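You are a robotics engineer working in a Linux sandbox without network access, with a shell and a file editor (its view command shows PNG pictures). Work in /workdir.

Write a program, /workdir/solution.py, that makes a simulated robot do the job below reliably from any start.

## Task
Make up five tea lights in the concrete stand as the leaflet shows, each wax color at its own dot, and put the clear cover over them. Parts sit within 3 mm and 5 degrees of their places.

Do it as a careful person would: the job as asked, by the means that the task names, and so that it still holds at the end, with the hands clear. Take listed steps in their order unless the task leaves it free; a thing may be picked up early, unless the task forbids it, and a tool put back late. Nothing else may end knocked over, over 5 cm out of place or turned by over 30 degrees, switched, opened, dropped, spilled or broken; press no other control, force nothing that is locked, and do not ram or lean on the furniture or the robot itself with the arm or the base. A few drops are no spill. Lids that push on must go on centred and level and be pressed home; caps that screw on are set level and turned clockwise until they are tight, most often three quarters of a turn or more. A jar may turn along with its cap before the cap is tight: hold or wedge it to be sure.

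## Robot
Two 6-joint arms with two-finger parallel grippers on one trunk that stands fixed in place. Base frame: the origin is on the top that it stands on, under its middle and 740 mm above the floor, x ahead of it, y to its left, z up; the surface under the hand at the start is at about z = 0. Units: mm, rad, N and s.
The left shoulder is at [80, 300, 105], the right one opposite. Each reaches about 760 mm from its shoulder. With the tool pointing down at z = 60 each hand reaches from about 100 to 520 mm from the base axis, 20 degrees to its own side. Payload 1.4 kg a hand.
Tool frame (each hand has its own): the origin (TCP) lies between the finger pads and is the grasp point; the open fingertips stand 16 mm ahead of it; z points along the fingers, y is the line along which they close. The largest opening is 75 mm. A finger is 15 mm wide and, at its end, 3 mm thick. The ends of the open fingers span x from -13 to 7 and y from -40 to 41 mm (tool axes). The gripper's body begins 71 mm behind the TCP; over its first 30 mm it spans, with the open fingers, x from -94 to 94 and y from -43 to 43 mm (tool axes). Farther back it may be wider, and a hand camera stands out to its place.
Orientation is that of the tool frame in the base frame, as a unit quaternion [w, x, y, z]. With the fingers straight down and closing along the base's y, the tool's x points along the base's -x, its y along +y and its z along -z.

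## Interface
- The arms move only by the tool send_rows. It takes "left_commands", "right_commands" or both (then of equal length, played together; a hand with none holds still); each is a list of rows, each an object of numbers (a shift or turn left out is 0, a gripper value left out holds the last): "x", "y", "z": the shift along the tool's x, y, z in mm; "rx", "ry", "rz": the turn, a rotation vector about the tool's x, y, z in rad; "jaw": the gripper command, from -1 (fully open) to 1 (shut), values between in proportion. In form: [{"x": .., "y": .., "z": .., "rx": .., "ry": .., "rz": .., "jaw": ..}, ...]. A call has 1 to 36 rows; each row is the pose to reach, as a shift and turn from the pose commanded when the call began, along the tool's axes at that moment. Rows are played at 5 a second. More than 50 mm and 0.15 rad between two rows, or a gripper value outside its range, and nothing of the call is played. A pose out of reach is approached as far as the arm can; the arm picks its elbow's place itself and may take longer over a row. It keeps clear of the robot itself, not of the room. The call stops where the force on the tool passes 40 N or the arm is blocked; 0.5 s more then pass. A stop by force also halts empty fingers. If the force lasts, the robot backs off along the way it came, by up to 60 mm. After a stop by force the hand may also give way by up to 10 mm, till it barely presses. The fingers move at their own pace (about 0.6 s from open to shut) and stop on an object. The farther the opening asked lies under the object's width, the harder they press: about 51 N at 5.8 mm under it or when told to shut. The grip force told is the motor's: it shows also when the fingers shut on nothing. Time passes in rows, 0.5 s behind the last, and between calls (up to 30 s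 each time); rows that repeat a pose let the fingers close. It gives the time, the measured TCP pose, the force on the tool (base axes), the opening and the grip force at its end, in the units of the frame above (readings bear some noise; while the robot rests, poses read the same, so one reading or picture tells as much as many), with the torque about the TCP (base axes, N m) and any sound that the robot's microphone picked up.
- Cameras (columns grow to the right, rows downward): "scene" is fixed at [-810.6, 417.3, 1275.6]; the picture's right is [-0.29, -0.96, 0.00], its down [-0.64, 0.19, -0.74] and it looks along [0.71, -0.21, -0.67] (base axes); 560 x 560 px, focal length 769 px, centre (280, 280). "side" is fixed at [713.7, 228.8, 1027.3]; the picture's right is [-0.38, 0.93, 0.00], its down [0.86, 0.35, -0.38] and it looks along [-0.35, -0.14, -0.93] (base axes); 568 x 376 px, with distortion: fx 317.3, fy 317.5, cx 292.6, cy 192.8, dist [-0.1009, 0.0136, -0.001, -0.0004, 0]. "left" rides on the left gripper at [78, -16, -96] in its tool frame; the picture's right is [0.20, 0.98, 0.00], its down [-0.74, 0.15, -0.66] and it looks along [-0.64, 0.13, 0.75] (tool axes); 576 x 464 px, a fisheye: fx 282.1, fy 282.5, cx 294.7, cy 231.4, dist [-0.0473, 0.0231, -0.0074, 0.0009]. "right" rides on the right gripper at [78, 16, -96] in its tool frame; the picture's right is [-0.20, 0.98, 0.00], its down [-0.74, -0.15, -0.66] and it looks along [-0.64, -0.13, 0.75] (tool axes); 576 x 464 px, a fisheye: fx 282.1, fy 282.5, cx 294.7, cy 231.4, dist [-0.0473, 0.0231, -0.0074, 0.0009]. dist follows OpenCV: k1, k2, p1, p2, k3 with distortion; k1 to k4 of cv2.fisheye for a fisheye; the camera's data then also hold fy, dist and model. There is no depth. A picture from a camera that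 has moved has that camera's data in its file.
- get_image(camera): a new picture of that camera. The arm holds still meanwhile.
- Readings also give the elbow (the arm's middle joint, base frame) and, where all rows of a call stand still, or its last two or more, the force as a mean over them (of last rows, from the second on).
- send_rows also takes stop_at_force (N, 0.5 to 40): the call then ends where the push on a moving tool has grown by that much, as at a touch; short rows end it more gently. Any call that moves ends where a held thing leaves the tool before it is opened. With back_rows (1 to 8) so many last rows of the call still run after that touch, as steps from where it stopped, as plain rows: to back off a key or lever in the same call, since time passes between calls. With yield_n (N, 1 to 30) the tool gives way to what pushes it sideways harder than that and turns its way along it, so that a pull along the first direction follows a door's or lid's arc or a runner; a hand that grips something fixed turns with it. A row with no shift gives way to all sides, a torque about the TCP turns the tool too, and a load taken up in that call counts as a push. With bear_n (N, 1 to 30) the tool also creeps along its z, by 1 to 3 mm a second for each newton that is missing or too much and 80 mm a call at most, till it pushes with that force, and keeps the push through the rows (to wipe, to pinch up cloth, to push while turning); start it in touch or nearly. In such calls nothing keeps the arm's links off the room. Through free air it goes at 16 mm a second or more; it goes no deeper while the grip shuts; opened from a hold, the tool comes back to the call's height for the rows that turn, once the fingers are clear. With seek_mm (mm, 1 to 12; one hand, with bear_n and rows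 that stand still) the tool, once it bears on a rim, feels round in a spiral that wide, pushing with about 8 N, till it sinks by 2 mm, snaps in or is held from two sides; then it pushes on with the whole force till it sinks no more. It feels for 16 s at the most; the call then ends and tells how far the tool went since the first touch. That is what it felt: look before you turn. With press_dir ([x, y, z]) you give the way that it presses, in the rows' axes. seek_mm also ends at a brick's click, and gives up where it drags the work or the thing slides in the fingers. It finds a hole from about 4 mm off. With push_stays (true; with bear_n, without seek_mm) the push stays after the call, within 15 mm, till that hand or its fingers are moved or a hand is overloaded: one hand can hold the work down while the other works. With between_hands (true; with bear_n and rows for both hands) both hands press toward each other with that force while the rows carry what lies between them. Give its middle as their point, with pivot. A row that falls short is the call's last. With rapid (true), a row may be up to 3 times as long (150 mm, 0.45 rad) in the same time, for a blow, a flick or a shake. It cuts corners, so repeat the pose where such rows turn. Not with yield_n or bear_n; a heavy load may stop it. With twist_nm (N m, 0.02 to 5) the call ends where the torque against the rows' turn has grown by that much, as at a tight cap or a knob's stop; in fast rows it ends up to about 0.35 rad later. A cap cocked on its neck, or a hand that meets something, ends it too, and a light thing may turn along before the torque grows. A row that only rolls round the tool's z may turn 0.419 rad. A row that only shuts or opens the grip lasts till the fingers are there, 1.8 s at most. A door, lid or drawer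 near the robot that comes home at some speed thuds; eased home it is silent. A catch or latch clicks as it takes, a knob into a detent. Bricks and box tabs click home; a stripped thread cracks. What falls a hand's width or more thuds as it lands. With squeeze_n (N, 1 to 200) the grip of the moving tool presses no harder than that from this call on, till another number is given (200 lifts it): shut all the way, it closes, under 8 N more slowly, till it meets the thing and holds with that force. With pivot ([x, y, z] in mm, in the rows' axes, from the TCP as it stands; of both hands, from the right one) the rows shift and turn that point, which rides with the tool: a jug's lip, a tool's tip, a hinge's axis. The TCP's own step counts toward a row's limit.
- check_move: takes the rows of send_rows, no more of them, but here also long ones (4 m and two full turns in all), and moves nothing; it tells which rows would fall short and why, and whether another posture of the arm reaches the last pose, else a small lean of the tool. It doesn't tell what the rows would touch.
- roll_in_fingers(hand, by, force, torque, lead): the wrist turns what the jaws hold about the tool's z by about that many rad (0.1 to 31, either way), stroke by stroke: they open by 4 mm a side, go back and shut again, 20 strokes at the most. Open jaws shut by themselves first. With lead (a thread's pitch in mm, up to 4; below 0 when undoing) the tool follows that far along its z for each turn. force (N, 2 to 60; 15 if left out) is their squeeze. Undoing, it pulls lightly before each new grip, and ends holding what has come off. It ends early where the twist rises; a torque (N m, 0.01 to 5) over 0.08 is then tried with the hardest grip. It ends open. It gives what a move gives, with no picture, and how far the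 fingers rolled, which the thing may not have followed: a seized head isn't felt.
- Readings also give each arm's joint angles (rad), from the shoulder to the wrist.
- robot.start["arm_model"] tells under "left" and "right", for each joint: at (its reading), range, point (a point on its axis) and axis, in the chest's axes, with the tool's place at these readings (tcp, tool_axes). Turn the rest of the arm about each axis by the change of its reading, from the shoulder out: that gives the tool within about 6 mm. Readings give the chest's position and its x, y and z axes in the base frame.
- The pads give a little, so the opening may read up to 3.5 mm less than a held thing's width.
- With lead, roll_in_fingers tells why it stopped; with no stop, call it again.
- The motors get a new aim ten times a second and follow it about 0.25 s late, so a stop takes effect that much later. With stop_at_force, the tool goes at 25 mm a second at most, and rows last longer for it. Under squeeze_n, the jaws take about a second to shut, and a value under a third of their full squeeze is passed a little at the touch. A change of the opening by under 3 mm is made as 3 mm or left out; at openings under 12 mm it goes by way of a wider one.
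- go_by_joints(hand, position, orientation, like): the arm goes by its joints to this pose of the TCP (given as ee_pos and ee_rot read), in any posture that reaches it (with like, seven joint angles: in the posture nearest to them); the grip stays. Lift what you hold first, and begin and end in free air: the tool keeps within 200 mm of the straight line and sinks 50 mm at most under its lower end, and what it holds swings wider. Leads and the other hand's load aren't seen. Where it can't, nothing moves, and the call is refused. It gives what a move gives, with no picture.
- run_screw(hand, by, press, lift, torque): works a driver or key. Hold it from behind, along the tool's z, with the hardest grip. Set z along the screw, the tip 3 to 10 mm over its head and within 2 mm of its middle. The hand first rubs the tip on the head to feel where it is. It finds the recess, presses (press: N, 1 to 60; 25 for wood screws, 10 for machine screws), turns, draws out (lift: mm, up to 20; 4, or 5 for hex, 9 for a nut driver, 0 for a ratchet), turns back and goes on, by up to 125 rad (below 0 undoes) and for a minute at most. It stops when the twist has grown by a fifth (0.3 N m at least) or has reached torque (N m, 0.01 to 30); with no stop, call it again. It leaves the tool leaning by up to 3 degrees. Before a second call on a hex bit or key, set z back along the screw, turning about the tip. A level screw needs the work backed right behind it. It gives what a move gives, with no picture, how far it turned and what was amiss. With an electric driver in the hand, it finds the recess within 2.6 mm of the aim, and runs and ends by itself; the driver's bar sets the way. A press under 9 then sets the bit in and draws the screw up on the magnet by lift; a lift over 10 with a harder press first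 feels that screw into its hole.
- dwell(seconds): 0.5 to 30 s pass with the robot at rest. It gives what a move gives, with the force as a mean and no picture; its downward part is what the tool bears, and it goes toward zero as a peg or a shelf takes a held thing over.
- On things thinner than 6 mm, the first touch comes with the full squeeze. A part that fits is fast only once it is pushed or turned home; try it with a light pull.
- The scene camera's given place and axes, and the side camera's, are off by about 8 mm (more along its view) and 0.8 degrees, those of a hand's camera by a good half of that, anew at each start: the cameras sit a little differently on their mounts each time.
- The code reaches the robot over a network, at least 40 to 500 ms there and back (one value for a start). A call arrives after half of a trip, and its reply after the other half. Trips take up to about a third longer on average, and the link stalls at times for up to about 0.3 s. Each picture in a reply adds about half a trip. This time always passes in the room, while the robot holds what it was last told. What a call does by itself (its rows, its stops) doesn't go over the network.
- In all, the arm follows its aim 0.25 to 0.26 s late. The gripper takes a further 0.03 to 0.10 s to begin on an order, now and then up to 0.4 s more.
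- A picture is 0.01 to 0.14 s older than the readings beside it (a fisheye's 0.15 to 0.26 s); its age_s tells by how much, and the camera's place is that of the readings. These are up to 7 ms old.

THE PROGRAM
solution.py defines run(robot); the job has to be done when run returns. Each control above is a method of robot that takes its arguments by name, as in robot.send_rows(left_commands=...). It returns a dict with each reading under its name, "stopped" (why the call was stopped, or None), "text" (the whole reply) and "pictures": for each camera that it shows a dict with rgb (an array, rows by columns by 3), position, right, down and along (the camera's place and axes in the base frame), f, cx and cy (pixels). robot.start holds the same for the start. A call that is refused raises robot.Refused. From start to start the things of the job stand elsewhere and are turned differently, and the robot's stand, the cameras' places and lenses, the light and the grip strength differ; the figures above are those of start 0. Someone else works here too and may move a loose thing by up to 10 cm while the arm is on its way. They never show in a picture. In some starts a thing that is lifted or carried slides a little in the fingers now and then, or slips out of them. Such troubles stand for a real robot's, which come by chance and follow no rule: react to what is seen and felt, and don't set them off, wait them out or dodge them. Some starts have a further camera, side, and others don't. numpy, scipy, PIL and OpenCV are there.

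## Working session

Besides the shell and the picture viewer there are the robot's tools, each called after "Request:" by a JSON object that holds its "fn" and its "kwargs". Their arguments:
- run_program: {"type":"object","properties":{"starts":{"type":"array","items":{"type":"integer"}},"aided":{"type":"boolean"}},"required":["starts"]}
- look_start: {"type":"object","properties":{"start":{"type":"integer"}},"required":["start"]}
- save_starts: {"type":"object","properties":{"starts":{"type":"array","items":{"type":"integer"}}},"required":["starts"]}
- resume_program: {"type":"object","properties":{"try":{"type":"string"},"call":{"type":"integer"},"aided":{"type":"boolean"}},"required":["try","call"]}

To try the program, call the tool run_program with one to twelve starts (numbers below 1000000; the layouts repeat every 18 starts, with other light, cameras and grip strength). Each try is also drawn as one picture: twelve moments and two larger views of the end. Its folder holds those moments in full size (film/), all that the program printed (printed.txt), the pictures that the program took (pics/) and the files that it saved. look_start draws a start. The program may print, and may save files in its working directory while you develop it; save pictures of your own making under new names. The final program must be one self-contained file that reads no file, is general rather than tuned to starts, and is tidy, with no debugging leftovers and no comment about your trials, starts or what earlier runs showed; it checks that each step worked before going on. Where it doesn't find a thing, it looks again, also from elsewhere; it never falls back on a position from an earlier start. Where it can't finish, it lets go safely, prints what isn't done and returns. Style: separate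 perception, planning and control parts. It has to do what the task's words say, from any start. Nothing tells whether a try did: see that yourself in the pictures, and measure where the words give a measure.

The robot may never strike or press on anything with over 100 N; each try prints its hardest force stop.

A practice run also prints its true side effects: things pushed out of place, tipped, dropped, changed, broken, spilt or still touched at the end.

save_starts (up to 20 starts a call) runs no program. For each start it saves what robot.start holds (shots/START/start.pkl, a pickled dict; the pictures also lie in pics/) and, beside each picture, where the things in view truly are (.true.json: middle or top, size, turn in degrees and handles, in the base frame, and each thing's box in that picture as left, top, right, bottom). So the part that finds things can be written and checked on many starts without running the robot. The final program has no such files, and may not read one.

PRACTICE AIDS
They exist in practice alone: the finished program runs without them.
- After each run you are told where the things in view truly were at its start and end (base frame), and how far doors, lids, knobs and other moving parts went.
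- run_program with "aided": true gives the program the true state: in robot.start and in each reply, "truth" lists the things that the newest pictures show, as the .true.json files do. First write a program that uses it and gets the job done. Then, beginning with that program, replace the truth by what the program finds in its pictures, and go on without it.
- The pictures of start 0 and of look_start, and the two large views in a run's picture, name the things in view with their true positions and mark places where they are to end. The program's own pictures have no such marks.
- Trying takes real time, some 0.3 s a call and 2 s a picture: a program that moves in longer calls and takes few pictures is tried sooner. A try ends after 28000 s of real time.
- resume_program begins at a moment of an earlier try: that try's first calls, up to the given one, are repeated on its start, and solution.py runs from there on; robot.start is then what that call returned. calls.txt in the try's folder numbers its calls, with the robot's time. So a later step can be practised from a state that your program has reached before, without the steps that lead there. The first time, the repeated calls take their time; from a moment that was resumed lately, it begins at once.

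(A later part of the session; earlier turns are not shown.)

```bash
cd /workdir; cat src/s6_planning.py src/s6_transfers.py
```

```text
from s5_sight import *  # dev
# ======================================================================================
# Planning, part 1: clearances, routes and viewpoints
# ======================================================================================

TRAVEL_GAP = 12.0
SELF_GAP = 22.0  # the robot keeps up to this far from itself, and stalls rather than come nearer
UNREACHABLE = -1000.0


def other(hand):
    return HANDS[1 - HANDS.index(hand)]


def sphere_gaps(centres, radii, others, other_radii):
    """The least gap between each batch entry's spheres and some other spheres."""
    squares = (centres**2).sum(-1)[..., None] + (others**2).sum(-1) - 2.0 * centres @ others.T
    return ((np.sqrt(np.maximum(squares, 0.0)) - other_radii).min(-1) - radii).min(-1)


def fixture_gaps(leaflet, centres, radii):
    """The least gap between each batch entry's spheres and the table, the leaflet, the wall behind it and the mast."""
    beside = leaflet.local(centres)
    wall = LEAFLET[2, 1] + 25.0 - beside[..., 1] - 0.08 * np.abs(beside[..., 0])
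    gaps = np.min([centres[..., 2], leaflet_distance(beside) - 5.0, wall], 0) - radii
    return np.minimum(gaps.min(-1), sphere_gaps(centres, radii, *mast_spheres()) - 5.0)


def stance(hand, angle, out, height, pitch=0.0, roll=0.0):
    """A TCP pose by its bearing from the arm's base, its lean outward and its roll."""
    return Pose(ARM_BASE[hand] + out * heading(angle) + height * UP, tool_axes(angle, pitch) @ turn(2, roll))


@cache
def rest_pose(leaflet, hand):
    """A folded posture that leaves the middle of the table to the other arm."""
    outward = 1.0 if hand == "left" else -1.0
    poses = [stance(hand, outward * angle, 200.0, 170.0, 0.12) for angle in np.arange(0.9, -1.0, -0.05)]
    return max(poses, key=lambda pose: min(fixture_gaps(leaflet, *robot_spheres(hand, inverse(hand, pose), column=False)), 25.0))


class Space:
    """What one arm has to keep clear of, with the opening and the load (spheres) that it has.

    The other arm is taken to be where it is, or at rest if the move is planned `ahead`.
    """

    def __init__(self, scene, hand, opening, load=None, without=(), ahead=False):
        self.scene, self.hand = scene, hand
        self.cylinders, self.boxes = scene.solids(without)
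        q = inverse(other(hand), rest_pose(scene.leaflet, other(hand))) if ahead else scene.estimate.joints(other(hand))
        self.other_arm = robot_spheres(other(hand), q)
        self.centres, self.radii = gripper_spheres(hand, opening)
        if load is not None:
            self.centres, self.radii = np.vstack([self.centres, load[0]]), np.r_[self.radii, load[1]]

    def angles(self, poses):
        return self.scene.estimate.angles_for(self.hand, poses)

    def gaps(self, poses):
        """The least room left at each of a batch of TCP poses."""
        q = self.angles(poses)
        gaps, reached = np.full(len(q), UNREACHABLE), joint_margin(q) > 0.0
        if reached.any():
            gaps[reached] = self._gaps(poses[reached], q[reached])
        return gaps

    def _gaps(self, poses, q):
        arm, arm_radii = arm_spheres(self.hand, q)
        gripper = self.centres @ poses.R.transpose(0, 2, 1) + poses.p[:, None]
        centres, radii = np.concatenate([arm, gripper], 1), np.r_[arm_radii, self.radii]
        gaps = [gripper[..., 2]]
        for x, y, top, radius in self.cylinders:
            gaps.append(box_distance(np.stack([norm(gripper[..., :2] - [x, y]) - radius, gripper[..., 2] - top], -1)))
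        for pose, top in self.boxes:
            gaps.append(box_distance(np.abs(pose.local(gripper)) - [*OUTLINE, top]))
        own_arm = (norm(gripper[:, :, None] - arm[:, None, :8]) - arm_radii[:8] - self.radii[:, None]).min((1, 2))
        own_base = np.minimum(sphere_gaps(centres[:, 11:], radii[11:], *column_spheres(self.hand)),
                              sphere_gaps(gripper, self.radii, ARM_BASE[self.hand][None], np.array([62.0])))
        itself = np.minimum(own_arm, own_base - 8.0)
        return np.min([(np.min(gaps, 0) - self.radii).min(1), fixture_gaps(self.scene.leaflet, centres, radii),
                       np.maximum(itself - SELF_GAP, itself / 3.0), sphere_gaps(centres, radii, *self.other_arm) - SELF_GAP], 0)


def sweep(hand, start, goal, step):
    """Poses that lead from start to goal round the arm's base, each within a row of the last."""
    (turn_from, out_from), (turn_to, out_to) = bearing(hand, start.p), bearing(hand, goal.p)
    axes = turn(2, -turn_from) @ start.R
    spin = to_rotvec(turn(2, -turn_to) @ goal.R @ axes.T)
    roll = inverse(hand, goal)[5] - inverse(hand, start)[5]
    if abs(roll) > 0.8 * np.pi and (spin @ axes[:, 2]) * roll < 0:
        spin -= 2 * np.pi * unit(spin)
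    swing = turn_to - turn_from
    length = norm(np.array([swing * max(out_from, out_to), out_to - out_from, goal.p[2] - start.p[2]]))
    count = int(max(length / step, (abs(swing) + norm(spin)) / 0.135)) + 1
    poses = []
    for share in np.arange(1, count + 1) / count:
        angle = turn_from + share * swing
        place = ARM_BASE[hand] + (out_from + share * (out_to - out_from)) * heading(angle)
        height = start.p[2] + share * (goal.p[2] - start.p[2])
        poses.append(Pose(at_height(place, height), turn(2, angle) @ from_rotvec(share * spin) @ axes))
    return poses


def leant(space, pose):
    """The pose, leant outward as far as the joints need."""
    if joint_margin(space.angles(pose)) > 0.0:
        return pose
    across = heading(bearing(space.hand, pose.p)[0] - np.pi / 2)
    poses = batch([Pose(pose.p, from_rotvec(lean * across) @ pose.R) for lean in np.arange(0.0, 0.8, 0.02)])
    return poses[np.argmax(joint_margin(space.angles(poses)) > 0.005)]


def route(space, start, goal, step=30.0):
    """Poses of a clear way from start to goal, as low and direct as there is one, or None."""
    hand = space.hand

    def stop_over(pose, height, reach):
        angle, out = bearing(hand, pose.p)
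        return leant(space, Pose(at_height(ARM_BASE[hand] + min(out, reach) * heading(angle), height), pose.R))

    ends = np.maximum(space.gaps(batch([start, goal])), -60.0)
    if ends[1] < -6.0:
        return None
    top = max(start.p[2], goal.p[2])
    best, best_spare = None, -TRAVEL_GAP / 2
    for rise, reach in [(None, None), *itertools.product((0.0, 20.0, 50.0, 100.0, 170.0), (np.inf, 500.0, 380.0, 260.0))]:
        stops = [] if rise is None else [stop_over(pose, top + rise, reach) for pose in (start, goal)]
        poses = [leant(space, pose) for origin, stop in itertools.pairwise([start, *stops, goal])
                 if norm(origin.step_to(stop)) > 1e-3 for pose in sweep(hand, origin, stop, step)] or [goal]
        way = batch(poses)
        needed = np.minimum(ends[0] + 0.15 * norm(way.p - start.p), ends[1] + 0.15 * norm(way.p - goal.p))
        spare = (space.gaps(way) - np.minimum(needed - 1.0, TRAVEL_GAP)).min()
        if spare >= 0.0:
            return poses
        if spare > best_spare:
            best, best_spare = poses, spare
    return best


def viewpoints(scene, hands, interest, count):
    """For each hand, poses that show most of the cells of interest, above all those seldom seen."""
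    rings = [(170.0, 110.0, -0.25), (230.0, 115.0, -0.12), (340.0, 125.0, 0.1), (430.0, 140.0, 0.27),
             (520.0, 140.0, 0.5), (600.0, 130.0, 0.72)]
    cells, worth = CELLS[interest > 0], interest[interest > 0]
    choices, shown = [], []
    for hand in hands:
        space, camera = Space(scene, hand, FULL_OPENING, ahead=True), scene.estimate.camera(hand)
        poses = batch([leant(space, stance(hand, angle, *ring, roll))
                       for ring in rings for angle in np.arange(-2.1, 2.11, 0.21) for roll in (-1.2, -0.5, 0.0, 0.5, 1.2)])
        for index in np.flatnonzero(space.gaps(poses) > 25.0):
            eye = poses[index] @ scene.estimate.seat(hand)
            halfway = scene.leaflet.local((cells + eye.p) / 2)
            choices.append((hand, poses[index]))
            shown.append(shows_well(scene.open_view[hand], camera.at(eye), cells) & (leaflet_distance(halfway) > 0.0))
    chosen = {hand: [] for hand in hands}
    shown = np.array(shown, float)
    for _ in range(count if choices else 0):
        best = np.argmax(shown @ worth)
        if shown[best] @ worth > 0.0:
            chosen[choices[best][0]].append(choices[best][1])
            worth = worth * (1.0 - 0.65 * shown[best])
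            shown[best] = 0.0
    return {hand: sorted(poses, key=lambda pose: bearing(hand, pose.p)[0]) for hand, poses in chosen.items()}
from s6_planning import *  # dev
# ======================================================================================
# Planning, part 2: how to take hold of a part and where to put it
# ======================================================================================

# A cup is pinched by its wall, as it would buckle if it were squeezed across.
WALL = 19.3
OPEN_FOR = {"cup": 17.0, "wick": 20.0, "wax": 50.0, "cover": FULL_OPENING}
RELEASE_TO = {"cup": 13.0, "wick": 13.0, "wax": 43.0, "cover": 72.0}
BITE = {"cup": 9.0, "wick": 7.0, "wax": 7.0, "cover": 20.0}  # how far below a part's top the fingertips go
DEEP_BITE = {"cup": 11.0, "wick": 11.0, "wax": 12.0}  # the same, where it goes down on the table again
RELEASE_HEIGHT = {"cup": 12.5, "wick": 12.8, "wax": 22.0, "cover": LEDGE}  # of a part's foot, in the stand
AIM_HEIGHT = {"cup": 23.0, "wick": 24.0, "wax": 47.0, "cover": 26.0}  # where it is lined up
CARRY_HEIGHT = {"cup": 42.0, "wick": 42.0, "wax": 54.0, "cover": 52.0}  # where it comes in over the stand
TIPPING_DIP = 9.0  # how far the hand sinks as it tips a cup that is too far for an upright hold
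YAWS = np.radians(np.arange(0.0, 360.0, 12.0))
PITCHES = np.radians(np.arange(-15.0, 50.0, 3.0))
NO_WAY = 1000.0


@dataclass
class Transfer:
    """One hand takes a part at `hold`, the TCP's pose from the part's foot."""
    hand: str
    hold: Pose
    cost: float
    spot: np.ndarray = None  # a place on the table, if the part can't go straight into the stand


def holds(kind, hand, bite, yaws=YAWS, along=0.0):
    """TCP poses relative to a part's foot, for each pitch and yaw."""
    pitch, yaw = grid(PITCHES, yaws).reshape(-1, 2).T
    axes = tool_axes(yaw, pitch)
    middle = np.stack([-2.0 + 4.0 * np.clip(pitch / 0.5, -1.0, 1.0), 0.0 * pitch, FINGERTIP - 0.4 + 0.0 * pitch], -1)
    if kind == "cup":
        middle[:, 1] = -WALL if hand == "left" else WALL
        along = -2.0 * (1.0 - pitch[:, None] / 0.37)
    return Pose((HEIGHT[kind] - bite) * UP + along * heading(yaw) - (axes @ middle[..., None])[..., 0], axes)


def far_holds(toward):
    """TCP poses that reach farthest: one finger over a cup's near rim, the other outside under it."""
    pitch, yaw, roll = grid(np.radians(np.arange(30.0, 67.0, 2.0)), toward + np.linspace(-0.3, 0.3, 7), [-1.0, 1.0]).reshape(-1, 3).T
    axes = tool_axes(yaw, pitch) @ turn(2, roll * np.pi / 2)
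    lower_tip = np.stack([-1.5 + 0.0 * roll, -np.sign(axes[:, 2, 1]) * OPEN_FOR["cup"] / 2, FINGERTIP + 0.0 * roll], -1)
    return Pose(7.0 * UP - (WALL + 2.5) * heading(yaw) - (axes @ lower_tip[..., None])[..., 0], axes)


def tipping_pull(hold):
    """The level pull on a cup's rim that tips it till its wall lies between the pads of a far hold."""
    slope = np.arcsin(np.abs(hold.R[..., 2, 1:2]))
    return -HEIGHT["cup"] * np.sin(slope - 0.35) * unit(hold.R[..., 2] * [1.0, 1.0, 0.0])


def turned(hold, yaws):
    return Pose(turn(2, yaws) @ hold.p, turn(2, yaws) @ hold.R)


def backed_off(poses, distance):
    """Poses drawn back, halfway between along the fingers and straight up."""
    return poses.shifted(distance * unit(UP - poses.R[..., 2]))


def load_spheres(kind, pose):
    """Spheres that cover a part with its foot at `pose` in the tool frame."""
    if kind == "cover":
        centres, radius = grid(np.linspace(-112.0, 112.0, 12), [-15.0, 15.0], [15.0, 28.0]).reshape(-1, 3), 17.0
    elif kind == "wick":
        centres, radius = np.vstack([circle(3.0 * UP, 4.0, BRIGHT, 4).points, 12.0 * UP]), 4.0
    else:
        centres, radius = circle(HEIGHT[kind] / 2 * UP, RADIUS[kind] - 10.0, BRIGHT, 6).points, 12.0
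    return pose(centres), np.full(len(centres), radius)


def pose_costs(space, stages, least_gap=1.5):
    """How awkward a move through the stages is, for each entry of the batches."""
    gaps = np.min([space.gaps(poses) for poses in stages], 0)
    q = np.array([space.angles(poses) for poses in stages])
    strain = np.maximum(0.1 - joint_margin(q), 0.0).max(0) * 8.0 + np.maximum(0.7 - q[..., 2], 0.0).max(0) * 3.0
    return np.where(gaps > least_gap, 0.3 * np.maximum(7.0 - gaps, 0.0) + strain + 0.1 * np.abs(q[0, :, 5]), NO_WAY)


def table_costs(scene, hand, thing, place, hold):
    """Costs of having the open fingers round a part that stands at a place on the table."""
    space = Space(scene, hand, OPEN_FOR[thing.kind], without=[thing], ahead=True)
    return pose_costs(space, [backed_off(hold.shifted(place), distance) for distance in (0.0, 15.0, 32.0)])


def repeat_costs(hand, thing, hold):
    """Costs of holds that are like those that have failed."""
    unlike = [((hold.R - failed.R) ** 2).sum((1, 2)) for name, failed in thing.tried if name == hand]
    return sum(1.0 + 4.0 * np.exp(-2.0 * difference) for difference in unlike)


def eye_height(scene, hand, poses):
    return (poses.p + poses.R @ scene.estimate.seat(hand).p)[:, 2]


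def take_costs(scene, hand, thing, place, hold):
    """Costs of taking a part from a place on the table. A low camera sees it badly."""
    failures = repeat_costs(hand, thing, hold) if norm(place - thing.place) < 1.0 else 0.0
    return table_costs(scene, hand, thing, place, hold) + 0.4 * np.maximum(52.0 - eye_height(scene, hand, hold), 0.0) + failures


def far_costs(scene, hand, cup, hold):
    """Costs of taking a cup by far holds. The hand ends nearer, and so low that things stand taller beside it."""
    space = Space(scene, hand, OPEN_FOR["cup"], without=[cup], ahead=True)
    space.cylinders[:, 2] += TIPPING_DIP
    crowding = np.minimum(pose_costs(space, [hold.shifted(cup.place + tipping_pull(hold))]), 4.0)
    return take_costs(scene, hand, cup, cup.place, hold) + crowding + 6.0 * (1.0 + hold.R[:, 2, 2])


def blindness(scene, hand, poses):
    """How little of the stand the hand's camera sees past its fingers and their load, at each TCP pose."""
    marks = scene.one("stand").pose(grid(np.linspace(-120.0, 120.0, 11), [-24.0, 24.0], [HEIGHT["stand"]]).reshape(-1, 3))
    local = scene.estimate.seat(hand).local((marks - poses.p[:, None]) @ poses.R)
    view = scene.busy_view[hand]
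    shown = (view.colours(view.camera.pixels(local), view.clear) > 0) * np.minimum(130.0 / norm(local), 1.0) ** 2
    return np.maximum(1.0 - shown.sum(1) / 8.0, 0.0)


def pocket_costs(scene, hand, kind, pocket, hold):
    space = Space(scene, hand, RELEASE_TO[kind], without=scene.stacks[pocket], ahead=True)
    heights = (RELEASE_HEIGHT[kind], AIM_HEIGHT[kind], max(AIM_HEIGHT[kind], 36.0))
    stages = [hold.shifted(scene.pocket(pocket) + height * UP) for height in heights]
    return pose_costs(space, stages) + 3.0 * blindness(scene, hand, stages[1])


def cover_costs(scene, hand, hold):
    space = Space(scene, hand, FULL_OPENING, without=scene.of_kind("cover"), ahead=True)
    return pose_costs(space, [hold.shifted(scene.one("stand").place + height * UP) for height in (LEDGE, CARRY_HEIGHT["cover"] - 4.0)])


def join(hand, hold, take, put, pitch_cost, spot=None):
    """The cheapest transfer, given the costs of taking and of putting by pitch and yaw."""
    take, put = take.reshape(len(PITCHES), -1), put.reshape(len(PITCHES), -1)
    costs = take.min(1) + put.min(1) + pitch_cost * np.abs(PITCHES + 0.05)
    best = costs.argmin()
    return Transfer(hand, hold[best * take.shape[1] + take[best].argmin()], costs[best], spot)


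def cheapest(transfers):
    return min(transfers, key=lambda transfer: transfer.cost)


def free_spots(scene, thing, hands):
    """Free places on the table in easy reach of the hands, well apart, the best first."""
    spots = np.reshape([place for place in scene.bare_places() if norm(place - thing.place) > 40.0], (-1, 3))
    room = np.array([scene.room(spot, thing) for spot in spots])
    stretch = np.max([np.abs(norm(spots - ARM_BASE[hand]) - 350.0) for hand in hands], 0)
    costs = np.maximum(65.0 - room, 0.0) * 4.0 + np.maximum(stretch - 50.0, 0.0) * 1.5 + 0.1 * norm(spots - thing.place)
    chosen = []
    for index in np.argsort(costs):
        if room[index] > RADIUS[thing.kind] + 15.0 and all(norm(spots[index] - spot) > 40.0 for spot in chosen):
            chosen.append(spots[index])
    return chosen


def plan_transfer(scene, thing, pocket):
    """The best way to bring a round part to a pocket: straight, or first to a spot on the table."""
    kind = thing.kind
    hold, deep = ({hand: holds(kind, hand, bite[kind]) for hand in HANDS} for bite in (BITE, DEEP_BITE))
    puts = {hand: pocket_costs(scene, hand, kind, pocket, hold[hand]) for hand in HANDS}

    def straight(hand, place):
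        return join(hand, hold[hand], take_costs(scene, hand, thing, place, hold[hand]), puts[hand], 8.0)

    best = cheapest([straight(hand, thing.place) for hand in HANDS])
    putter = min(HANDS, key=lambda hand: join(hand, hold[hand], 0.0 * puts[hand], puts[hand], 8.0).cost)
    for hand in HANDS if best.cost > 5.0 else ():
        take = take_costs(scene, hand, thing, thing.place, deep[hand])
        far = far_holds(bearing(hand, thing.place)[0])
        stretch = far_costs(scene, hand, thing, far) if kind == "cup" else [NO_WAY]
        for spot in free_spots(scene, thing, {hand, putter})[:4] if min(*take, *stretch) < NO_WAY else []:
            first = cheapest([join(hand, deep[hand], take, table_costs(scene, hand, thing, spot, deep[hand]), 1.0, spot),
                              Transfer(hand, far[np.argmin(stretch)], np.min(stretch) + 2.0, spot)])
            first.cost += 2.5 + straight(putter, spot).cost
            best = cheapest([best, first])
    return best if best.cost < NO_WAY else None


def plan_cover(scene, cover):
    """The best way to bring the cover over the stand, held as near its middle as can be."""
    ends, transfers = np.array([0.0, np.pi]), []
    for hand, along in itertools.product(HANDS, (0.0, -12.0, 12.0, -25.0, 25.0, -45.0, 45.0)):
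        space = Space(scene, hand, FULL_OPENING, without=[cover], ahead=True)
        hold, fitted = (holds("cover", hand, BITE["cover"], thing.pose.yaw + ends, along) for thing in (cover, scene.one("stand")))
        take = pose_costs(space, [hold.shifted(cover.place + rise * UP) for rise in (0.0, 8.0)])
        take += repeat_costs(hand, cover, hold) + 0.06 * abs(along) + 0.3 * np.maximum(100.0 - eye_height(scene, hand, hold), 0.0)
        transfers.append(join(hand, hold, take, cover_costs(scene, hand, fitted), 3.0))
    best = cheapest(transfers)
    return best if best.cost < NO_WAY else None


def plan_put(scene, hand, hold, pocket):
    """The best yaw for the carried part in its pocket, or for the cover on the stand; None if there is none."""
    if pocket == ON_TOP:
        yaws = scene.one("stand").pose.yaw + np.array([0.0, np.pi])
        costs = cover_costs(scene, hand, turned(hold, yaws))
    else:
        yaws, costs = YAWS, pocket_costs(scene, hand, scene.carried.kind, pocket, turned(hold, YAWS))
    return yaws[costs.argmin()] if costs.min() < NO_WAY else None


def plan_set_down(scene, hand, hold, spot=None):
    """A pose on the table for the carried part: at a spot, else at another free one or where it came from."""
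    thing = scene.carried
    spots = [] if thing.kind == "cover" else [spot] * (spot is not None) + free_spots(scene, thing, [hand])[:12]
    for place in spots:
        costs = table_costs(scene, hand, thing, place, turned(hold, YAWS))
        if costs.min() < NO_WAY and scene.room(place) > RADIUS[thing.kind] + 10.0:
            return on_table(*place[:2], YAWS[costs.argmin()])
    return thing.pose
```

```bash
cd /workdir; cat src/s4_estimate.py src/s3_edges.py; cat exp/dev.py; cat lg.py
```

```text
from s3_find import *  # dev
# ======================================================================================
# Perception, part 4: where the hands and the things truly are
# ======================================================================================

# An arm's errors, in this order: joint offsets, sag per N m of weight, play of the base joint, shift and
# tilt of the arm's footing, the camera's seat on the gripper, and joint errors that pass as the arm moves on.
OFFSET, SAG, PLAY, FOOTING, SEAT, PASSING = (slice(*ends) for ends in itertools.pairwise((0, 6, 10, 11, 16, 22, 28)))
DEGREE = np.pi / 180
USUAL_ERRORS = DEGREE * np.r_[0.0, 0.35, -0.55, 0.0, 0.0, 0.0, 0.04, 0.15, 0.63, 0.7, 0.12, 0.0, 0.0, 0.0, 0.0, -1.0, [0.0] * 12]
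ERROR_SPREAD = np.r_[DEGREE * np.r_[0.6, 0.5, 0.6, 2.0, 2.0, 2.6, 0.05, 0.08, 0.16, 0.4, 0.04],
                     9.0, 3.5, 3.0, [0.25 * DEGREE] * 2, [4.5] * 3, [0.35 * DEGREE] * 3,
                     DEGREE * np.r_[0.08, 0.03, 0.03, 0.11, 0.07, 0.06]]


@dataclass(eq=False)
class Thing:
    """A part of the job. Its x, y and yaw are kept by the estimate, counted from the stand if it sits in that."""
    kind: str
    state: np.ndarray
    estimate: object = field(repr=False)
    stand: object = None
    votes: np.ndarray = field(default_factory=lambda: np.zeros(len(HUES)))  # for each wax colour
    hits: float = 0.0  # how well it has been seen; a look from 200 mm counts one
    misses: int = 0  # how many of the latest looks lacked it
    tried: list = field(default_factory=list)  # hands and holds that failed to take it from its place

    @property
    def states(self):
        return np.r_[self.state, self.stand.state] if self.stand else self.state

    @property
    def faint(self):
        """Whether its edges are too easily mistaken to tell of anything but its own place."""
        return self.kind == "cover" or (self.kind == "wick" and self.stand is not None)

    @property
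    def lift(self):
        return SEAT_HEIGHT[self.kind] * UP if self.stand else 0.0 * UP

    @property
    def pose(self):
        own = on_table(*self.estimate.mean[self.state]).shifted(self.lift)
        return self.stand.pose @ own if self.stand else own

    @property
    def place(self):
        return self.pose.p


class Estimate:
    """Extended Kalman filter over both arms' errors and the places of things, fed by hand cameras."""

    def __init__(self, readings, cameras):
        self.mean = np.tile(USUAL_ERRORS, 2)
        self.covariance = np.diag(np.tile(ERROR_SPREAD, 2) ** 2)
        self.errors = {hand: np.arange(len(USUAL_ERRORS)) + k * len(USUAL_ERRORS) for k, hand in enumerate(HANDS)}
        self.lenses = cameras
        self.mounts = {hand: readings[hand].inverse() @ cameras[hand].pose for hand in HANDS}
        self.q = {hand: inverse(hand, readings[hand]) for hand in HANDS}
        self.slack = dict.fromkeys(HANDS, 0.0)

    def follow(self, hand, reading):
        """Takes a new reading of the TCP."""
        q = inverse(hand, reading)
        self.recall(hand, q, np.clip(self.slack[hand] + (q[0] - self.q[hand][0]) / USUAL_ERRORS[PLAY][0], -1.0, 1.0))

    def recall(self, hand, q, slack):
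        """Puts the arm in a posture; what was known of the passing errors fades with the change."""
        change = q - self.q[hand]
        self.q[hand], self.slack[hand] = q, slack
        self._fade(hand, np.exp(-np.abs(change) / 0.05 - norm(change) / 0.5))

    def shake(self, hand, sideways):
        """Allows for the joints having been shaken, which leaves the base joint in the middle of its play."""
        self.slack[hand] *= not sideways
        self._fade(hand, np.full(6, 0.85) if sideways else np.array([0.99, 0.85, 0.85, 0.85, 0.99, 0.99]))

    def _fade(self, hand, kept):
        passing = self.errors[hand][PASSING]
        self.mean[passing] *= kept
        self.covariance[passing] *= kept[:, None]
        self.covariance[:, passing] *= kept
        self.covariance[passing, passing] += (1 - kept**2) * ERROR_SPREAD[PASSING] ** 2

    def _joint_errors(self, hand, q, slack, errors):
        total = errors[..., OFFSET] + errors[..., PASSING] + np.zeros_like(q)
        total[..., 1:5] += errors[..., SAG] * gravity_torques(hand, q)
        total[..., :1] -= errors[..., PLAY] * slack
        return total

    @staticmethod
    def _footing(hand, errors):
        """The pose that takes the arm from where it is said to stand to where it does."""
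        shift, tilt = errors[..., FOOTING][..., :3], errors[..., FOOTING][..., 3:]
        axes = turn(0, tilt[..., 0]) @ turn(1, tilt[..., 1])
        return Pose(shift + ARM_BASE[hand] - axes @ ARM_BASE[hand], axes)

    def joints(self, hand):
        q = self.q[hand]
        return q + self._joint_errors(hand, q, self.slack[hand], self.mean[self.errors[hand]])

    def tool(self, hand):
        return self._footing(hand, self.mean[self.errors[hand]]) @ forward(hand, self.joints(hand))

    def seat(self, hand):
        """The camera's pose in the tool frame."""
        return self.mounts[hand].nudged(self.mean[self.errors[hand][SEAT]])

    def camera(self, hand):
        return self.lenses[hand].at(self.tool(hand) @ self.seat(hand))

    def angles_for(self, hand, pose):
        """What the joints will read when the TCP is truly at the pose, or at each of a batch of poses."""
        errors = self.mean[self.errors[hand]]
        footing = self._footing(hand, errors)
        q = wanted = inverse(hand, Pose(footing.local(pose.p), footing.R.T @ pose.R))
        for _ in range(2):
            q = wanted - self._joint_errors(hand, q, 0.0, errors)
        return q

    def reading_for(self, hand, pose):
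        return forward(hand, self.angles_for(hand, pose))

    def add(self, kind, pose, spread=40.0):
        size = len(self.mean)
        self.mean = np.r_[self.mean, pose.p[:2], pose.yaw]
        self.covariance = np.pad(self.covariance, (0, 3))
        thing = Thing(kind, np.arange(size, size + 3), self)
        self.loosen(thing, spread)
        return thing

    def loosen(self, thing, spread, pose=None):
        """Allows for a thing having moved, to about `pose` if that is given."""
        if pose is not None:
            self.mean[thing.state] = *pose.p[:2], pose.yaw
        self.covariance[thing.state, thing.state] += np.array([spread, spread, spread / 150.0]) ** 2

    def _pixels(self, hand, points, states):
        """Pixels of points for a batch of states: the arm's errors, then the thing's states if they are its points."""
        errors, places = states[:, :len(USUAL_ERRORS)], states[:, len(USUAL_ERRORS):]
        if places.size:
            q = self.q[hand]
            origins, axes = link_frames(hand, q + self._joint_errors(hand, q, self.slack[hand], errors))
            for place in np.split(places, places.shape[1] // 3, 1):
                points = points @ turn(2, place[:, 2]).transpose(0, 2, 1) + place[:, None] * [1, 1, 0]
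            footing = self._footing(hand, errors)
            points = ((points - footing.p[:, None]) @ footing.R - origins[-1][:, None]) @ axes[-1]
        mount, seats = self.mounts[hand], errors[:, SEAT]
        local = (points - mount.p - seats[:, None, :3]) @ (Rotation.from_rotvec(seats[:, 3:]).as_matrix() @ mount.R)
        return self.lenses[hand].pixels(local)

    def doubt(self, hand, thing):
        """By how many pixels a thing may be off the place where the camera expects it (one deviation)."""
        used = np.r_[self.errors[hand], thing.states]
        pixels = self._pixels(hand, thing.lift[None], self.mean[used] + 1e-5 * np.eye(len(used) + 1, len(used), -1))
        slopes = (pixels[1:, 0] - pixels[0, 0]) / 1e-5
        return np.sqrt(np.linalg.eigvalsh(slopes.T @ self.covariance[np.ix_(used, used)] @ slopes)[-1])

    def sight(self, hand, thing, found, blur=0.3, gate=4.5):
        """Takes in the edges of a thing (None: the hand's own fingers) unless they are over `gate` deviations off.

        Each group of edges may be off as a whole by `blur` pixels. Returns whether they were taken in.
        """
        used, points = self.errors[hand], found.outline.points
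        if thing is not None:
            used, points = np.r_[used, thing.states], points + thing.lift
        together = found.outline.group[:, None] == found.outline.group
        noise = 0.4**2 * np.eye(len(points)) + blur**2 * together * (1.0 + found.normals @ found.normals.T)
        state = prior = self.mean[used]
        for _ in range(3):
            pixels = self._pixels(hand, points, state + 1e-5 * np.eye(len(used) + 1, len(used), -1))
            misses = ((found.pixels - pixels) * found.normals).sum(-1)
            slopes = (misses[0] - misses[1:]).T / 1e-5
            surprise = misses[0] - slopes @ (prior - state)
            shared = self.covariance[:, used] @ slopes.T
            gain = np.linalg.solve(slopes @ shared[used] + noise, np.c_[shared.T, surprise]).T
            gain, pull = gain[:-1], gain[-1]
            state = prior + gain[used] @ surprise
        if pull @ slopes @ shared[used] @ pull > gate**2:
            return False
        moved = np.ones(len(self.mean), bool)
        if thing is not None and thing.faint:
            moved = np.isin(np.arange(len(self.mean)), thing.state)
        self.mean += moved * (gain @ surprise)
        self.covariance -= (moved | moved[:, None]) * (gain @ shared.T)
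        self.covariance = (self.covariance + self.covariance.T) / 2
        return True
from s2_pictures import *  # dev
# ======================================================================================
# Perception, part 2: outlines of the parts, and their fit to the edges in a picture
# ======================================================================================

BRIGHT, DARK, COLOURED, SHINY = range(4)  # how the inner side of an edge differs from the outer; shiny: in any way


@dataclass
class Outline:
    """Points on edges, in a thing's own frame. Seen from the camera, the inner side is on their left."""
    points: np.ndarray
    tangents: np.ndarray
    look: np.ndarray
    group: np.ndarray

    def __add__(self, other):
        return Outline(np.vstack([self.points, other.points]), np.vstack([self.tangents, other.tangents]),
                       np.r_[self.look, other.look], np.r_[self.group, other.group + self.group.max(initial=0) + 1])

    def __getitem__(self, chosen):
        return Outline(self.points[chosen], self.tangents[chosen], self.look[chosen], self.group[chosen])

    def __len__(self):
        return len(self.points)


def circle(centre, radius, look, count=40):
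    angles = np.arange(count) * 2 * np.pi / count
    return Outline(centre + radius * heading(angles), heading(angles + np.pi / 2), np.full(count, look), np.zeros(count, int))


def lines(starts, ends, look, step, inset=2.0):
    """Straight edges, each a group of its own, leaving out `inset` at their ends."""
    outline = circle(UP, 0.0, look, 0)
    for start, end in zip(np.asarray(starts, float), np.asarray(ends, float)):
        length = norm(end - start)
        if length > 2 * inset:
            count = int((length - 2 * inset) / step) + 1
            points = start + np.outer(inset + (np.arange(count) + 0.5) * (length - 2 * inset) / count, unit(end - start))
            outline += Outline(points, np.tile(unit(end - start), (count, 1)), np.full(count, look), np.zeros(count, int))
    return outline


def rectangle(half, z):
    return np.c_[np.array([[1, 1], [-1, 1], [-1, -1], [1, -1]]) * half, np.full(4, z)]


def unhidden(outline, eye, cylinders):
    """The part of an outline that no upright cylinder (x, y, top, radius) hides."""
    seen = np.ones(len(outline), bool)
    start = outline.points
    for *centre, top, radius in cylinders:
        way = ((eye - start) * (top - start[:, 2:]) / (eye[2] - start[:, 2:]))[:, :2]
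        share = np.clip(((centre - start[:, :2]) * way).sum(1) / ((way**2).sum(1) + 1e-9), 0.0, 1.0)
        seen &= (start[:, 2] >= top) | (norm(start[:, :2] + share[:, None] * way - centre) > radius)
    return outline[seen]


def seen_through(outline, eye, centre, radius):
    """The part of an outline that shows through a level round opening above it."""
    crossings = outline.points + (eye - outline.points) * (centre[2] - outline.points[:, 2:]) / (eye[2] - outline.points[:, 2:])
    return outline[norm(crossings - centre) < radius]


def part_outline(kind, eye, seated=False):
    """The telling edges of a cup, wick or wax blank, where their rounded rims show them."""
    if kind == "cup":
        return circle(21.5 * UP, 20.5, SHINY)
    if kind == "wick":
        disc = unhidden(circle(0.6 * UP, 7.1, SHINY if seated else BRIGHT, 24), eye, [(0.0, 0.0, HEIGHT[kind], 2.0)])
        return seen_through(disc, eye, 20.0 * UP, RADIUS["cup"] - 2.0) if seated else disc
    upper, lower = circle(18.8 * UP, 17.95, COLOURED), circle(UP, 17.7, COLOURED)
    facing = unit(lower.points[:, :2]) @ eye[:2] - RADIUS[kind]
    if seated:
        return upper[facing < 0.0]
    return upper[facing < 0.0] + lower[facing > 0.0] + circle(19.35 * UP, 2.0, DARK, 12)


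def stand_outline(eye, filled):
    """The stand's edges, and those of its pockets, of which some may be `filled`."""
    block, ledge, foot = rectangle(BLOCK, HEIGHT["stand"]), rectangle(OUTLINE - 0.3, LEDGE - 0.3), rectangle(OUTLINE, 0.3)
    outline = circle(UP, 0.0, BRIGHT, 0)
    for k in range(4):
        outward = unit(np.cross(block[k] - block[k - 1], UP))
        lean = (eye - block[k]) @ outward / (eye[2] - block[k, 2])
        step = 3.0 if k % 2 == 0 else 4.5
        if lean < 0.05:
            rim = block if lean < -0.3 else ledge
            outline += lines([rim[k - 1]], [rim[k]], BRIGHT, step)
        elif lean > 0.2:
            outline += lines([block[k - 1]], [block[k]], BRIGHT, step) + lines([foot[k - 1]], [foot[k]], SHINY, 2 * step)
    for along, level in zip(POCKETS, filled):
        outline += circle([along, 0.0, HEIGHT["stand"] - 1.0], POCKET_RADIUS, DARK, 24)
        if not level:
            dot = circle([along, 0.0, FLOOR], DOT_RADIUS, COLOURED, 20)
            outline += seen_through(dot, eye, np.array([along, 0.0, HEIGHT["stand"]]), POCKET_RADIUS - 2.5)
    cups = [(along, 0.0, FLOOR + HEIGHT["cup"], RADIUS["cup"] + 0.7) for along, level in zip(POCKETS, filled) if level]
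    return unhidden(outline, eye, cups)


def cover_outline(eye):
    """The clear cover shows sharp edges only where a wall faces the camera and its top is seen steeply."""
    top = rectangle(OUTLINE - 0.3, HEIGHT["cover"])
    near = [k for k in range(4) if (eye - top[k]) @ unit(np.cross(top[k] - top[k - 1], UP)) > 0.12 * (eye[2] - top[k, 2])]
    outline = lines(np.roll(top, 1, 0)[near], top[near], BRIGHT, 3.0, 4.0)
    return outline[eye[2] - HEIGHT["cover"] > 0.55 * norm(outline.points - eye)]


def finger_outline(opening):
    one, other = ((FINGER + [0.0, opening / 2, 0.0]) * [1, side, 1] for side in (-1, 1))
    one[0], other[0] = (0.7 * finger[0] + 0.3 * finger[1] for finger in (one, other))
    return lines(one[:-1], one[1:], DARK, 3.5, 0.9) + lines(other[1:], other[:-1], DARK, 3.5, 0.9)


@dataclass
class Fit:
    """A fitted pose, the edges that bear it out, and the shares of the outline seen and borne out."""
    pose: Pose
    outline: Outline
    pixels: np.ndarray
    normals: np.ndarray
    seen: float
    support: float
    weakest: float = 0.0  # the support of the group of edges that has the least


def projected(view, outline, pose):
    """An outline's pixels, its outward normals there and how the pixels move as the pose is nudged."""
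    points = pose(outline.points)
    pixels = view.camera.project(points)
    shifts = np.stack([view.camera.project(points + 0.01 * axis) - pixels for axis in np.eye(3)], -1) / 0.01
    along = (shifts @ (outline.tangents @ pose.R.T)[..., None])[..., 0]
    turns = np.cross((points - pose.p)[:, None], shifts)
    return pixels, unit(along[:, ::-1] * [-1.0, 1.0]), np.concatenate([shifts, turns], -1)


def edge_strength(look, brightening, colouring):
    """How well the rise of brightness and of colourfulness, outward across an edge, suits its look."""
    shiny = np.maximum(np.maximum(-brightening, 0.7 * brightening), -colouring)
    return np.select([look == BRIGHT, look == DARK, look == COLOURED], [-brightening, brightening, -colouring], shiny)


def search(view, outline, pose, reach, swing=0.0):
    """The pose, shifted level by up to `reach` and turned by up to `swing`, that suits the edges best."""
    outline = outline[::len(outline) // 160 + 1]
    pixels, normals, moves = projected(view, outline, pose)
    steps = [np.linspace(-limit, limit, 2 * min(int(limit * np.median(norm(moves[..., k])) / 1.6 + 0.9), most) + 1)
             for k, limit, most in ((0, reach, 25), (1, reach, 25), (5, swing, 8))]
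    steps = grid(*steps).reshape(-1, 3)
    shifted = pixels + np.einsum("npk,sk->snp", moves[..., [0, 1, 5]], steps)

    def strengths(outward):
        slopes = view.colours(shifted + outward * normals, view.slopes)
        return edge_strength(outline.look, (slopes[..., :2] * normals).sum(-1), (slopes[..., 2:] * normals).sum(-1))

    scores = strengths(0.0).mean(1) - 0.06 * (steps[:, :2] ** 2).sum(1) / reach**2
    if (outline.look == SHINY).all():
        scores -= 0.7 * strengths(4.0).mean(1)
    x, y, yaw = steps[scores.argmax()]
    return pose.nudged(np.array([x, y, 0.0, 0.0, 0.0, yaw]))


def edge_offsets(view, outline, pixels, normals, reach):
    """How far along each normal the strongest fitting edge (of shiny things, the outermost) lies, and which are distinct."""
    offsets = np.arange(-reach - 2.0, reach + 2.01, 0.5)
    along = np.linspace(-0.8, 0.8, 3)[:, None, None, None] * normals[:, None, ::-1] * [-1.0, 1.0]
    layers = view.colours(pixels[:, None] + offsets[:, None] * normals[:, None] + along, view.layers).mean(0)
    rise = gaussian_filter1d(layers, 1.5, axis=1, order=1)[:, 3:-3] * 2.0
    strength = edge_strength(outline.look[:, None], rise[..., 0], rise[..., 1])
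    least = 0.8 + 0.02 * layers[..., 0].mean(1)
    inner = strength[:, 1:-1]
    crests = (inner >= np.maximum(strength[:, :-2], strength[:, 2:])) & (inner > np.maximum(least, 0.3 * inner.max(1))[:, None])
    outermost = (crests * np.arange(inner.shape[1])).argmax(1)
    rows, peak = np.arange(len(pixels)), np.where(outline.look == SHINY, outermost, inner.argmax(1)) + 1
    before, at, after = (strength[rows, peak + k] for k in (-1, 0, 1))
    distinct = (at >= np.maximum(before, after)) & (at > least)
    between = np.clip(0.25 * (before - after) / (before - 2 * at + after - 1e-6), -0.5, 0.5)
    return offsets[peak + 3] + between, distinct


def fit(view, outline, pose, spread, reaches=(3.0, 2.0, 1.5)):
    """Fits a pose that is near already; `spread` tells how free its three shifts and three turns are."""
    whole = max(len(outline), 1)
    outline = outline[view.shows(pose(outline.points))]
    if len(outline) < 6:
        return Fit(pose, outline[:0], np.zeros((0, 2)), np.zeros((0, 2)), 0.0, 0.0)
    step = np.zeros(6)
    for reach in reaches:
        pixels, normals, moves = projected(view, outline, pose.nudged(step))
        offsets, distinct = edge_offsets(view, outline, pixels, normals, reach)
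        slopes = np.einsum("np,npk->nk", normals, moves)
        change = np.zeros(6)
        for scale in (reach / 2, reach / 3, 0.5):
            weights = distinct / (1 + ((offsets - slopes @ change) / scale) ** 2) / 0.7**2
            change = np.linalg.solve(slopes.T @ (slopes * weights[:, None]) + np.diag(1 / np.square(spread)),
                                     slopes.T @ (weights * offsets) - step / np.square(spread))
        step = step + change
    good = distinct & (np.abs(offsets - slopes @ change) < 1.0)
    groups = [good[outline.group == group] for group in np.unique(outline.group)]
    return Fit(pose.nudged(step), outline[good], (pixels + offsets[:, None] * normals)[good], normals[good],
               len(outline) / whole, good.mean(), min((group.mean() for group in groups if len(group) > 7), default=0.0))


def fit_fingers(view, tool, opening):
    """Fits the hand's own fingers, which show how its camera sits on it."""
    outline = finger_outline(opening)
    fits = [fit(view, outline, search(view, outline, tool.shifted(rise * UP), 14.0), [5.0] * 3 + [0.007] * 3)
            for rise in np.arange(-16.0, 16.1, 2.0)]
    return max(fits, key=lambda found: found.support)
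import pickle, time, sys, traceback, os
class Recorder:
    """dev only: records replies (without pixels), the call stack and the program's beliefs"""
    def __init__(s, robot): s._r = robot; s.start = robot.start; s.Refused = robot.Refused; s.log = []; s.job = None
    def __getattr__(s, name):
        f = getattr(s._r, name)
        def call(**k):
            stack = []; fr = sys._getframe(1)
            while fr and fr.f_code.co_name != 'run': stack.append(fr.f_code.co_name); fr = fr.f_back
            if s.log and s.job: s.log[-1]['after'] = belief(s.job)
            t = time.time(); r = f(**k)
            slim = {n: v for n, v in r.items() if n not in ('pictures', 'text')}
            slim['pictures'] = {c: {n: v for n, v in p.items() if n != 'rgb'} for c, p in r.get('pictures', {}).items()}
            s.log.append(dict(name=name, args=k, reply=slim, tag='/'.join(stack[::-1]), t=t, dt=time.time() - t, cpu=time.process_time(), text=r.get('text', '') if r.get('stopped') else '')); return r
        return call
    def save(s): pickle.dump((s.start, s.log), open('rec.pkl', 'wb'))
def belief(job):
    sc = job.scene; e = sc.estimate; P = lambda T: (T.p, T.R)
    return dict(tool={h: P(e.tool(h)) for h in HANDS}, cam={h: P(e.camera(h).pose) for h in HANDS}, filled=list(sc.filled), leaflet=P(sc.leaflet),
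                things=[(t.kind, list(HUES)[t.votes.argmax()] if t.kind == 'wax' else None, np.r_[t.place[:2], t.pose.yaw], t.hits, t.misses) for t in sc.things],
                seated=[(t.kind, P(t.pose), e.mean[t.state].copy(), t.hits, t.misses) for t in sc.seated], doubt={h: job.hands[h].arm.doubt for h in HANDS},
                load=next(((h.load.kind, P(h.load.seen)) for h in job.hands.values() if h.load), None), opening={h: job.hands[h].arm.opening for h in HANDS})
_run, _init = run, Job.__init__
def run(robot):
    robot = Recorder(robot)
    def init(job, r): _init(job, r); robot.job = job
    Job.__init__ = init
    import builtins; globals()['print'] = lambda *a, **k: builtins.print(f'#{len(robot.log)}', *a, **k)
    t = time.time()
    try: _run(robot)
    except Exception: traceback.print_exc(limit=-4, file=sys.stdout)
    finally:
        if robot.log and robot.job: robot.log[-1]['after'] = belief(robot.job)
        robot.save(); import resource
        print(f'[{len(robot.log)} calls {time.time() - t:.0f}s cpu {time.process_time():.0f}s {resource.getrusage(0).ru_maxrss >> 10}MB {os.uname().nodename[:6]}]')
"""lg.py run [first last] : prints the log of a dev run ; lg.py run -p no... : pictures with beliefs"""
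from ds import *
from s9_job import *
def P(t): return Pose(*t)
def short(tag): return '/'.join(t for t in tag.split('/') if t not in ('play','shoot','<lambda>','fill','bring','find_all','stage','advance','fetch','deliver','move','travel','look','push','persist','line_up'))
def near(T,kind,p,col=None):
    c=[t for t in T if kind_of(t['name'])==kind]
    return min(c,key=lambda t:norm(np.array(t['centre'][:2])-p[:2])) if c else None
def show(run,a=0,b=10**9,only=None):
    s,log=load(run)
    for e in log[max(a-1,0):b]:
        r=e['reply']; B=e.get('after')
        if only and only not in e['tag']: continue
        if e['name']=='send_rows':
            h='left' if 'left_commands' in e['args'] else 'right'; rows=e['args'][h+'_commands']; T=P(B['tool'][h])
            print(e['no'],h[0],short(e['tag']),len(rows),np.array([rows[-1][k] for k in 'xyz']).round(1),'tcp',T.p.round(1),f"p{np.degrees(np.arccos(-T.R[2,2])):.0f} op {r[h+'_opening']} g {r[h+'_gripper_force']}",'F',r[h+'_wrist_force'],r['stopped'] or '')
        else: print(e['no'],'   PIC' if e['name']=='get_image' else e['name'],short(e['tag']))
def prior(log,no):
    return next(e['after'] for e in log[no-2::-1] if 'after' in e)
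def view_of(log,no,after=True):
    e=log[no-1]; (h,p),=e['reply']['pictures'].items(); B=e['after'] if after else prior(log,no)
    v=View(rgb(p),Camera(p).at(P(B['cam'][h]))); v.hide_gripper(P(B['tool'][h]),B['opening'][h]); return h,v,B
def pic(log,no,sc=1.,box=None,marks=True):
    h,v,B=view_of(log,no); im=cv2.resize(v.raw[...,::-1],None,fx=sc,fy=sc,interpolation=cv2.INTER_CUBIC); eye=v.camera.pose.p
    items=[(k,on_table(*x),(0,0,255) if m else (0,255,0)) for k,c,x,hi,m in B['things']]
    items+=[(k,P(T),(0,0,255) if m else (255,255,0)) for k,T,x,hi,m in B.get('seated',[]) if k!='wick']
    if B['load']: items.append((B['load'][0],v.camera.pose@P(B['load'][1]),(0,255,255)))
    for k,T,col in items if marks else []:
        o=stand_outline(T.local(eye),B['filled']) if k=='stand' else lines(np.roll(rectangle(OUTLINE,42),1,0),rectangle(OUTLINE,42),0,4.) if k=='cover' else part_outline(k,T.local(eye))
        pts=T(o.points); pts=pts[v.camera.pose.local(pts)[:,2]>0]
        for q in v.camera.project(pts): cv2.circle(im,tuple(np.round((q+.5)*sc-.5).astype(int)),0 if sc<2 else 1,col,-1)
    if box: im=im[int(box[1]*sc):int(box[3]*sc),int(box[0]*sc):int(box[2]*sc)].copy()
    cv2.putText(im,f"{no} {short(log[no-1]['tag'])}",(3,14),0,.45,(0,255,255)); return im
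def sheet(ims,cols,out='/workdir/tmp/m.png'):
    ims=list(ims)
    while len(ims)%cols: ims.append(ims[0]*0)
    cv2.imwrite(out,np.vstack([np.hstack(ims[i:i+cols]) for i in range(0,len(ims),cols)]))
def rundir(x): return x if '/' in x else f'/workdir/runs/{int(x.split("_")[0]):03d}_start{x.split("_")[1]}'
if __name__=='__main__':
    a=sys.argv[1:]; run=rundir(a[0])
    if len(a)>1 and a[1] in('-p','-z','-Z'):
        s,log=load(run); z=a[1]; nos=[int(n) for n in a[2:]]
        sheet([pic(log,n,*{'-p':(1.,None),'-z':(1.6,(120,70,480,330)),'-Z':(3.,(210,130,390,290))}[z]) for n in nos],min(3,len(nos)))
    elif len(a)>1 and not a[1].isdigit(): show(run,only=a[1])
    else: show(run,*map(int,a[1:]))
def moves(run):
    """true moves of things between the pictures that show them"""
    s,log=load(run); known=[]
    for no,r in [(0,s)]+[(e['no'],e['reply']) for e in log]:
        for t in r.get('truth',[]):
            k=kind_of(t['name']); c=np.array(t['centre'])
            if not k: continue
            if not any(n==t['name'] and norm(c-p)<2.5 for n,p in known):
                known.append((t['name'],c))
                if c[2]<HEIGHT[k]/2+1.5 and no: yield no,t
```

```bash
cd /workdir; cp -r src bak/c11; python3 lg.py 21_90 400 420 | cut -c1-190; python3 lg.py 21_90 468 490 | cut -c1-190; cat runs/021_start90/printed.txt | head -40
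```

```text
400 r pick/approach/glide 13 [ 4.1  0.3 13.3] tcp [ 642.3 -168.6   47.8] p39 op 20.4 g 0.0 F [-0.9, -1.0, -0.5] 
401    PIC pick/approach/sight
402 r pick/approach/glide 13 [ 3.2 -0.1 10.5] tcp [ 647.  -167.3   36.8] p39 op 20.4 g 0.0 F [1.3, 0.9, 0.5] 
403    PIC pick/approach/sight
404 r pick/approach/glide 13 [-0.  -0.  -0.2] tcp [ 645.6 -169.2   34.2] p39 op 20.4 g 0.1 F [3.8, 1.1, 0.5] 
405    PIC pick/approach/sight
406 r pick/approach/glide 13 [-0.9  0.4 -0.6] tcp [ 646.7 -167.9   40.3] p39 op 20.4 g 0.0 F [9.3, 2.4, 1.2] 
407    PIC pick/approach/sight
408 r pick/grasp/grip 6 [0. 0. 0.] tcp [ 646.3 -167.9   38.6] p39 op 1.3 g 10.5 F [-1.1, -0.2, -0.1] 
409    PIC pick/sight
410 r pick/take_up/withdraw 8 [-32.6  -1.7 -42.5] tcp [ 648.6 -167.4   97.4] p40 op 1.3 g 10.7 F [2.9, 0.1, 1.0] 
411    PIC pick/take_up
412 r put_in/go 12 [ 92.8 174.  -65. ] tcp [487.9 -33.6  69.1] p36 op 1.3 g 10.8 F [-5.3, -4.3, -1.6] 
413 r recover/grip 2 [0. 0. 0.] tcp [488.  -33.5  69.3] p36 op 1.3 g 11.2 F [-4.7, -3.7, -1.8] 
414 r recover/withdraw 5 [-12.8  -1.9 -18.9] tcp [498.6 -25.8  98.4] p39 op 1.5 g 12.0 F [0.5, 0.2, -0.9] 
415 r recover/grip 2 [0. 0. 0.] tcp [498.6 -25.8  98.5] p39 op 1.5 g 11.6 F [0.2, 0.3, -1.1] 
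416 r put_in/go 4 [ 9.6  4.3 14.9] tcp [497.6 -22.   88.2] p39 op 1.5 g 12.2 F [0.8, -0.2, 0.9] 
417    PIC put_in/sight
418    PIC put_in/sight
419 r recover/grip 2 [0. 0. 0.] tcp [498.  -22.9  87.9] p39 op 1.5 g 11.7 F [0.6, 0.7, 1.0] 
420 r find/survey/hand/park/go 17 [ 217.1  -58.6 -281.7] tcp [ 258.8 -269.   171.5] p7 op 1.5 g 11.3 F [0.9, 1.0, 0.2] 
468    PIC pick/approach/sight
469 l pick/approach/glide 13 [-0.9  0.7 11.2] tcp [125.1  98.9  40. ] p15 op 19.9 g 0.1 F [2.6, -5.2, 0.8] 
470    PIC pick/approach/sight
471 l pick/grasp/grip 6 [0. 0. 0.] tcp [124.9  99.8  39.8] p15 op 1.5 g 11.5 F [-0.3, -0.4, -0.7] 
472    PIC pick/sight
473 l pick/take_up/withdraw 8 [ 10.8  -1.7 -51.3] tcp [124.8  98.8  90.9] p15 op 1.5 g 9.4 F [-0.5, 0.4, -1.8] 
474    PIC pick/take_up
475 l put_in/go 26 [-216.3  334.8  -60.1] tcp [520.9 -23.   96.1] p19 op 1.5 g 9.7 F [-7.3, 3.4, -3.5] 
476 l recover/grip 2 [0. 0. 0.] tcp [521.7 -22.8  96.3] p19 op 1.5 g 9.6 F [-9.8, 5.0, -3.6] 
477 l put_in/go 4 [-12.7  21.4   8.7] tcp [501.7 -11.2  67.9] p15 op 1.5 g 10.0 F [10.8, -5.0, -0.2] 
478    PIC put_in/sight
479 l put_in/glide 13 [-5.7  2.6 16.9] tcp [488.2  -4.6  60.8] p14 op 1.5 g 8.6 F [-2.4, 1.7, 0.1] 
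480 l recover/grip 2 [0. 0. 0.] tcp [488.1  -4.5  60.8] p14 op 1.5 g 7.9 F [-3.4, 2.1, -0.6] 
481 l recover/withdraw 6 [  9.9   1.5 -30.8] tcp [504.9 -13.1  90.9] p16 op 1.5 g 9.2 F [-4.8, 1.9, -3.1] 
482 l recover/grip 2 [0. 0. 0.] tcp [504.9 -13.1  90.9] p16 op 1.5 g 8.8 F [-4.6, 1.4, -2.4] 
483 l put_in/go 4 [-3.8  3.   8.5] tcp [491.7  -6.3  74.5] p15 op 1.5 g 9.7 F [12.6, -6.7, 1.1] 
484    PIC put_in/sight
485 l put_in/glide 13 [-6.4  3.5 16.7] tcp [474.1   3.1  60.2] p14 op 1.5 g 9.9 F [-1.5, 0.5, 0.2] 
486 l recover/grip 2 [0. 0. 0.] tcp [474.1   3.1  60.2] p14 op 1.5 g 9.8 F [-1.8, 0.4, -0.5] 
487 l recover/withdraw 6 [  9.5   2.9 -31.3] tcp [474.1   3.2  87.9] p15 op 1.5 g 9.9 F [1.7, -0.7, -0.2] 
488 l set_down/put_down/go 24 [ 63.6 350.9  36.1] tcp [125.9 -24.9  91. ] p15 op 1.5 g 9.4 F [-0.6, 2.8, -0.4] 
489    PIC set_down/put_down
490 l set_down/put_down/glide 15 [-10.4   1.9  41.1] tcp [125.1 -25.6  47.2] p15 op 1.5 g 10.1 F [1.2, -0.6, -0.3] 
#80 Setback: the cup isn't seen where it was.
#291 The wick doesn't seem to sit well in its place.
#412 Setback: the right arm was stopped on its way (it fell short).
#414 Setback: the right arm was stopped on its way (it fell short).
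#418 Setback: the stand isn't seen where it was.
#446 The wick doesn't seem to sit well in its place.
#475 Setback: the left arm was stopped on its way (it fell short).
#479 Setback: the left arm was stopped on its way (it fell short).
#481 Setback: the left arm was stopped on its way (it fell short).
#485 Setback: the left arm was stopped on its way (it fell short).
#566 Setback: the left arm was stopped on its way (stopped in row 8 (left hand): the held thing left the tool; the commanded pose is now the measured one).
#614 Setback: the wax has slid in the fingers.
#639 The wax doesn't seem to sit well in its place.
#720 Setback: the left hand met something on its way down.
#735 Setback: the left hand met something on its way down.
#750 Setback: the left arm was stopped on its way (it fell short).
#783 Setback: the left hand met something on its way down.
#798 Setback: the left hand met something on its way down.
#813 Setback: the left hand met something on its way down.
#816 Setback: the left arm was stopped on its way (it fell short).
#880 felt 51.2
#881 [881 calls 1792s cpu 98s 429MB vm]
```

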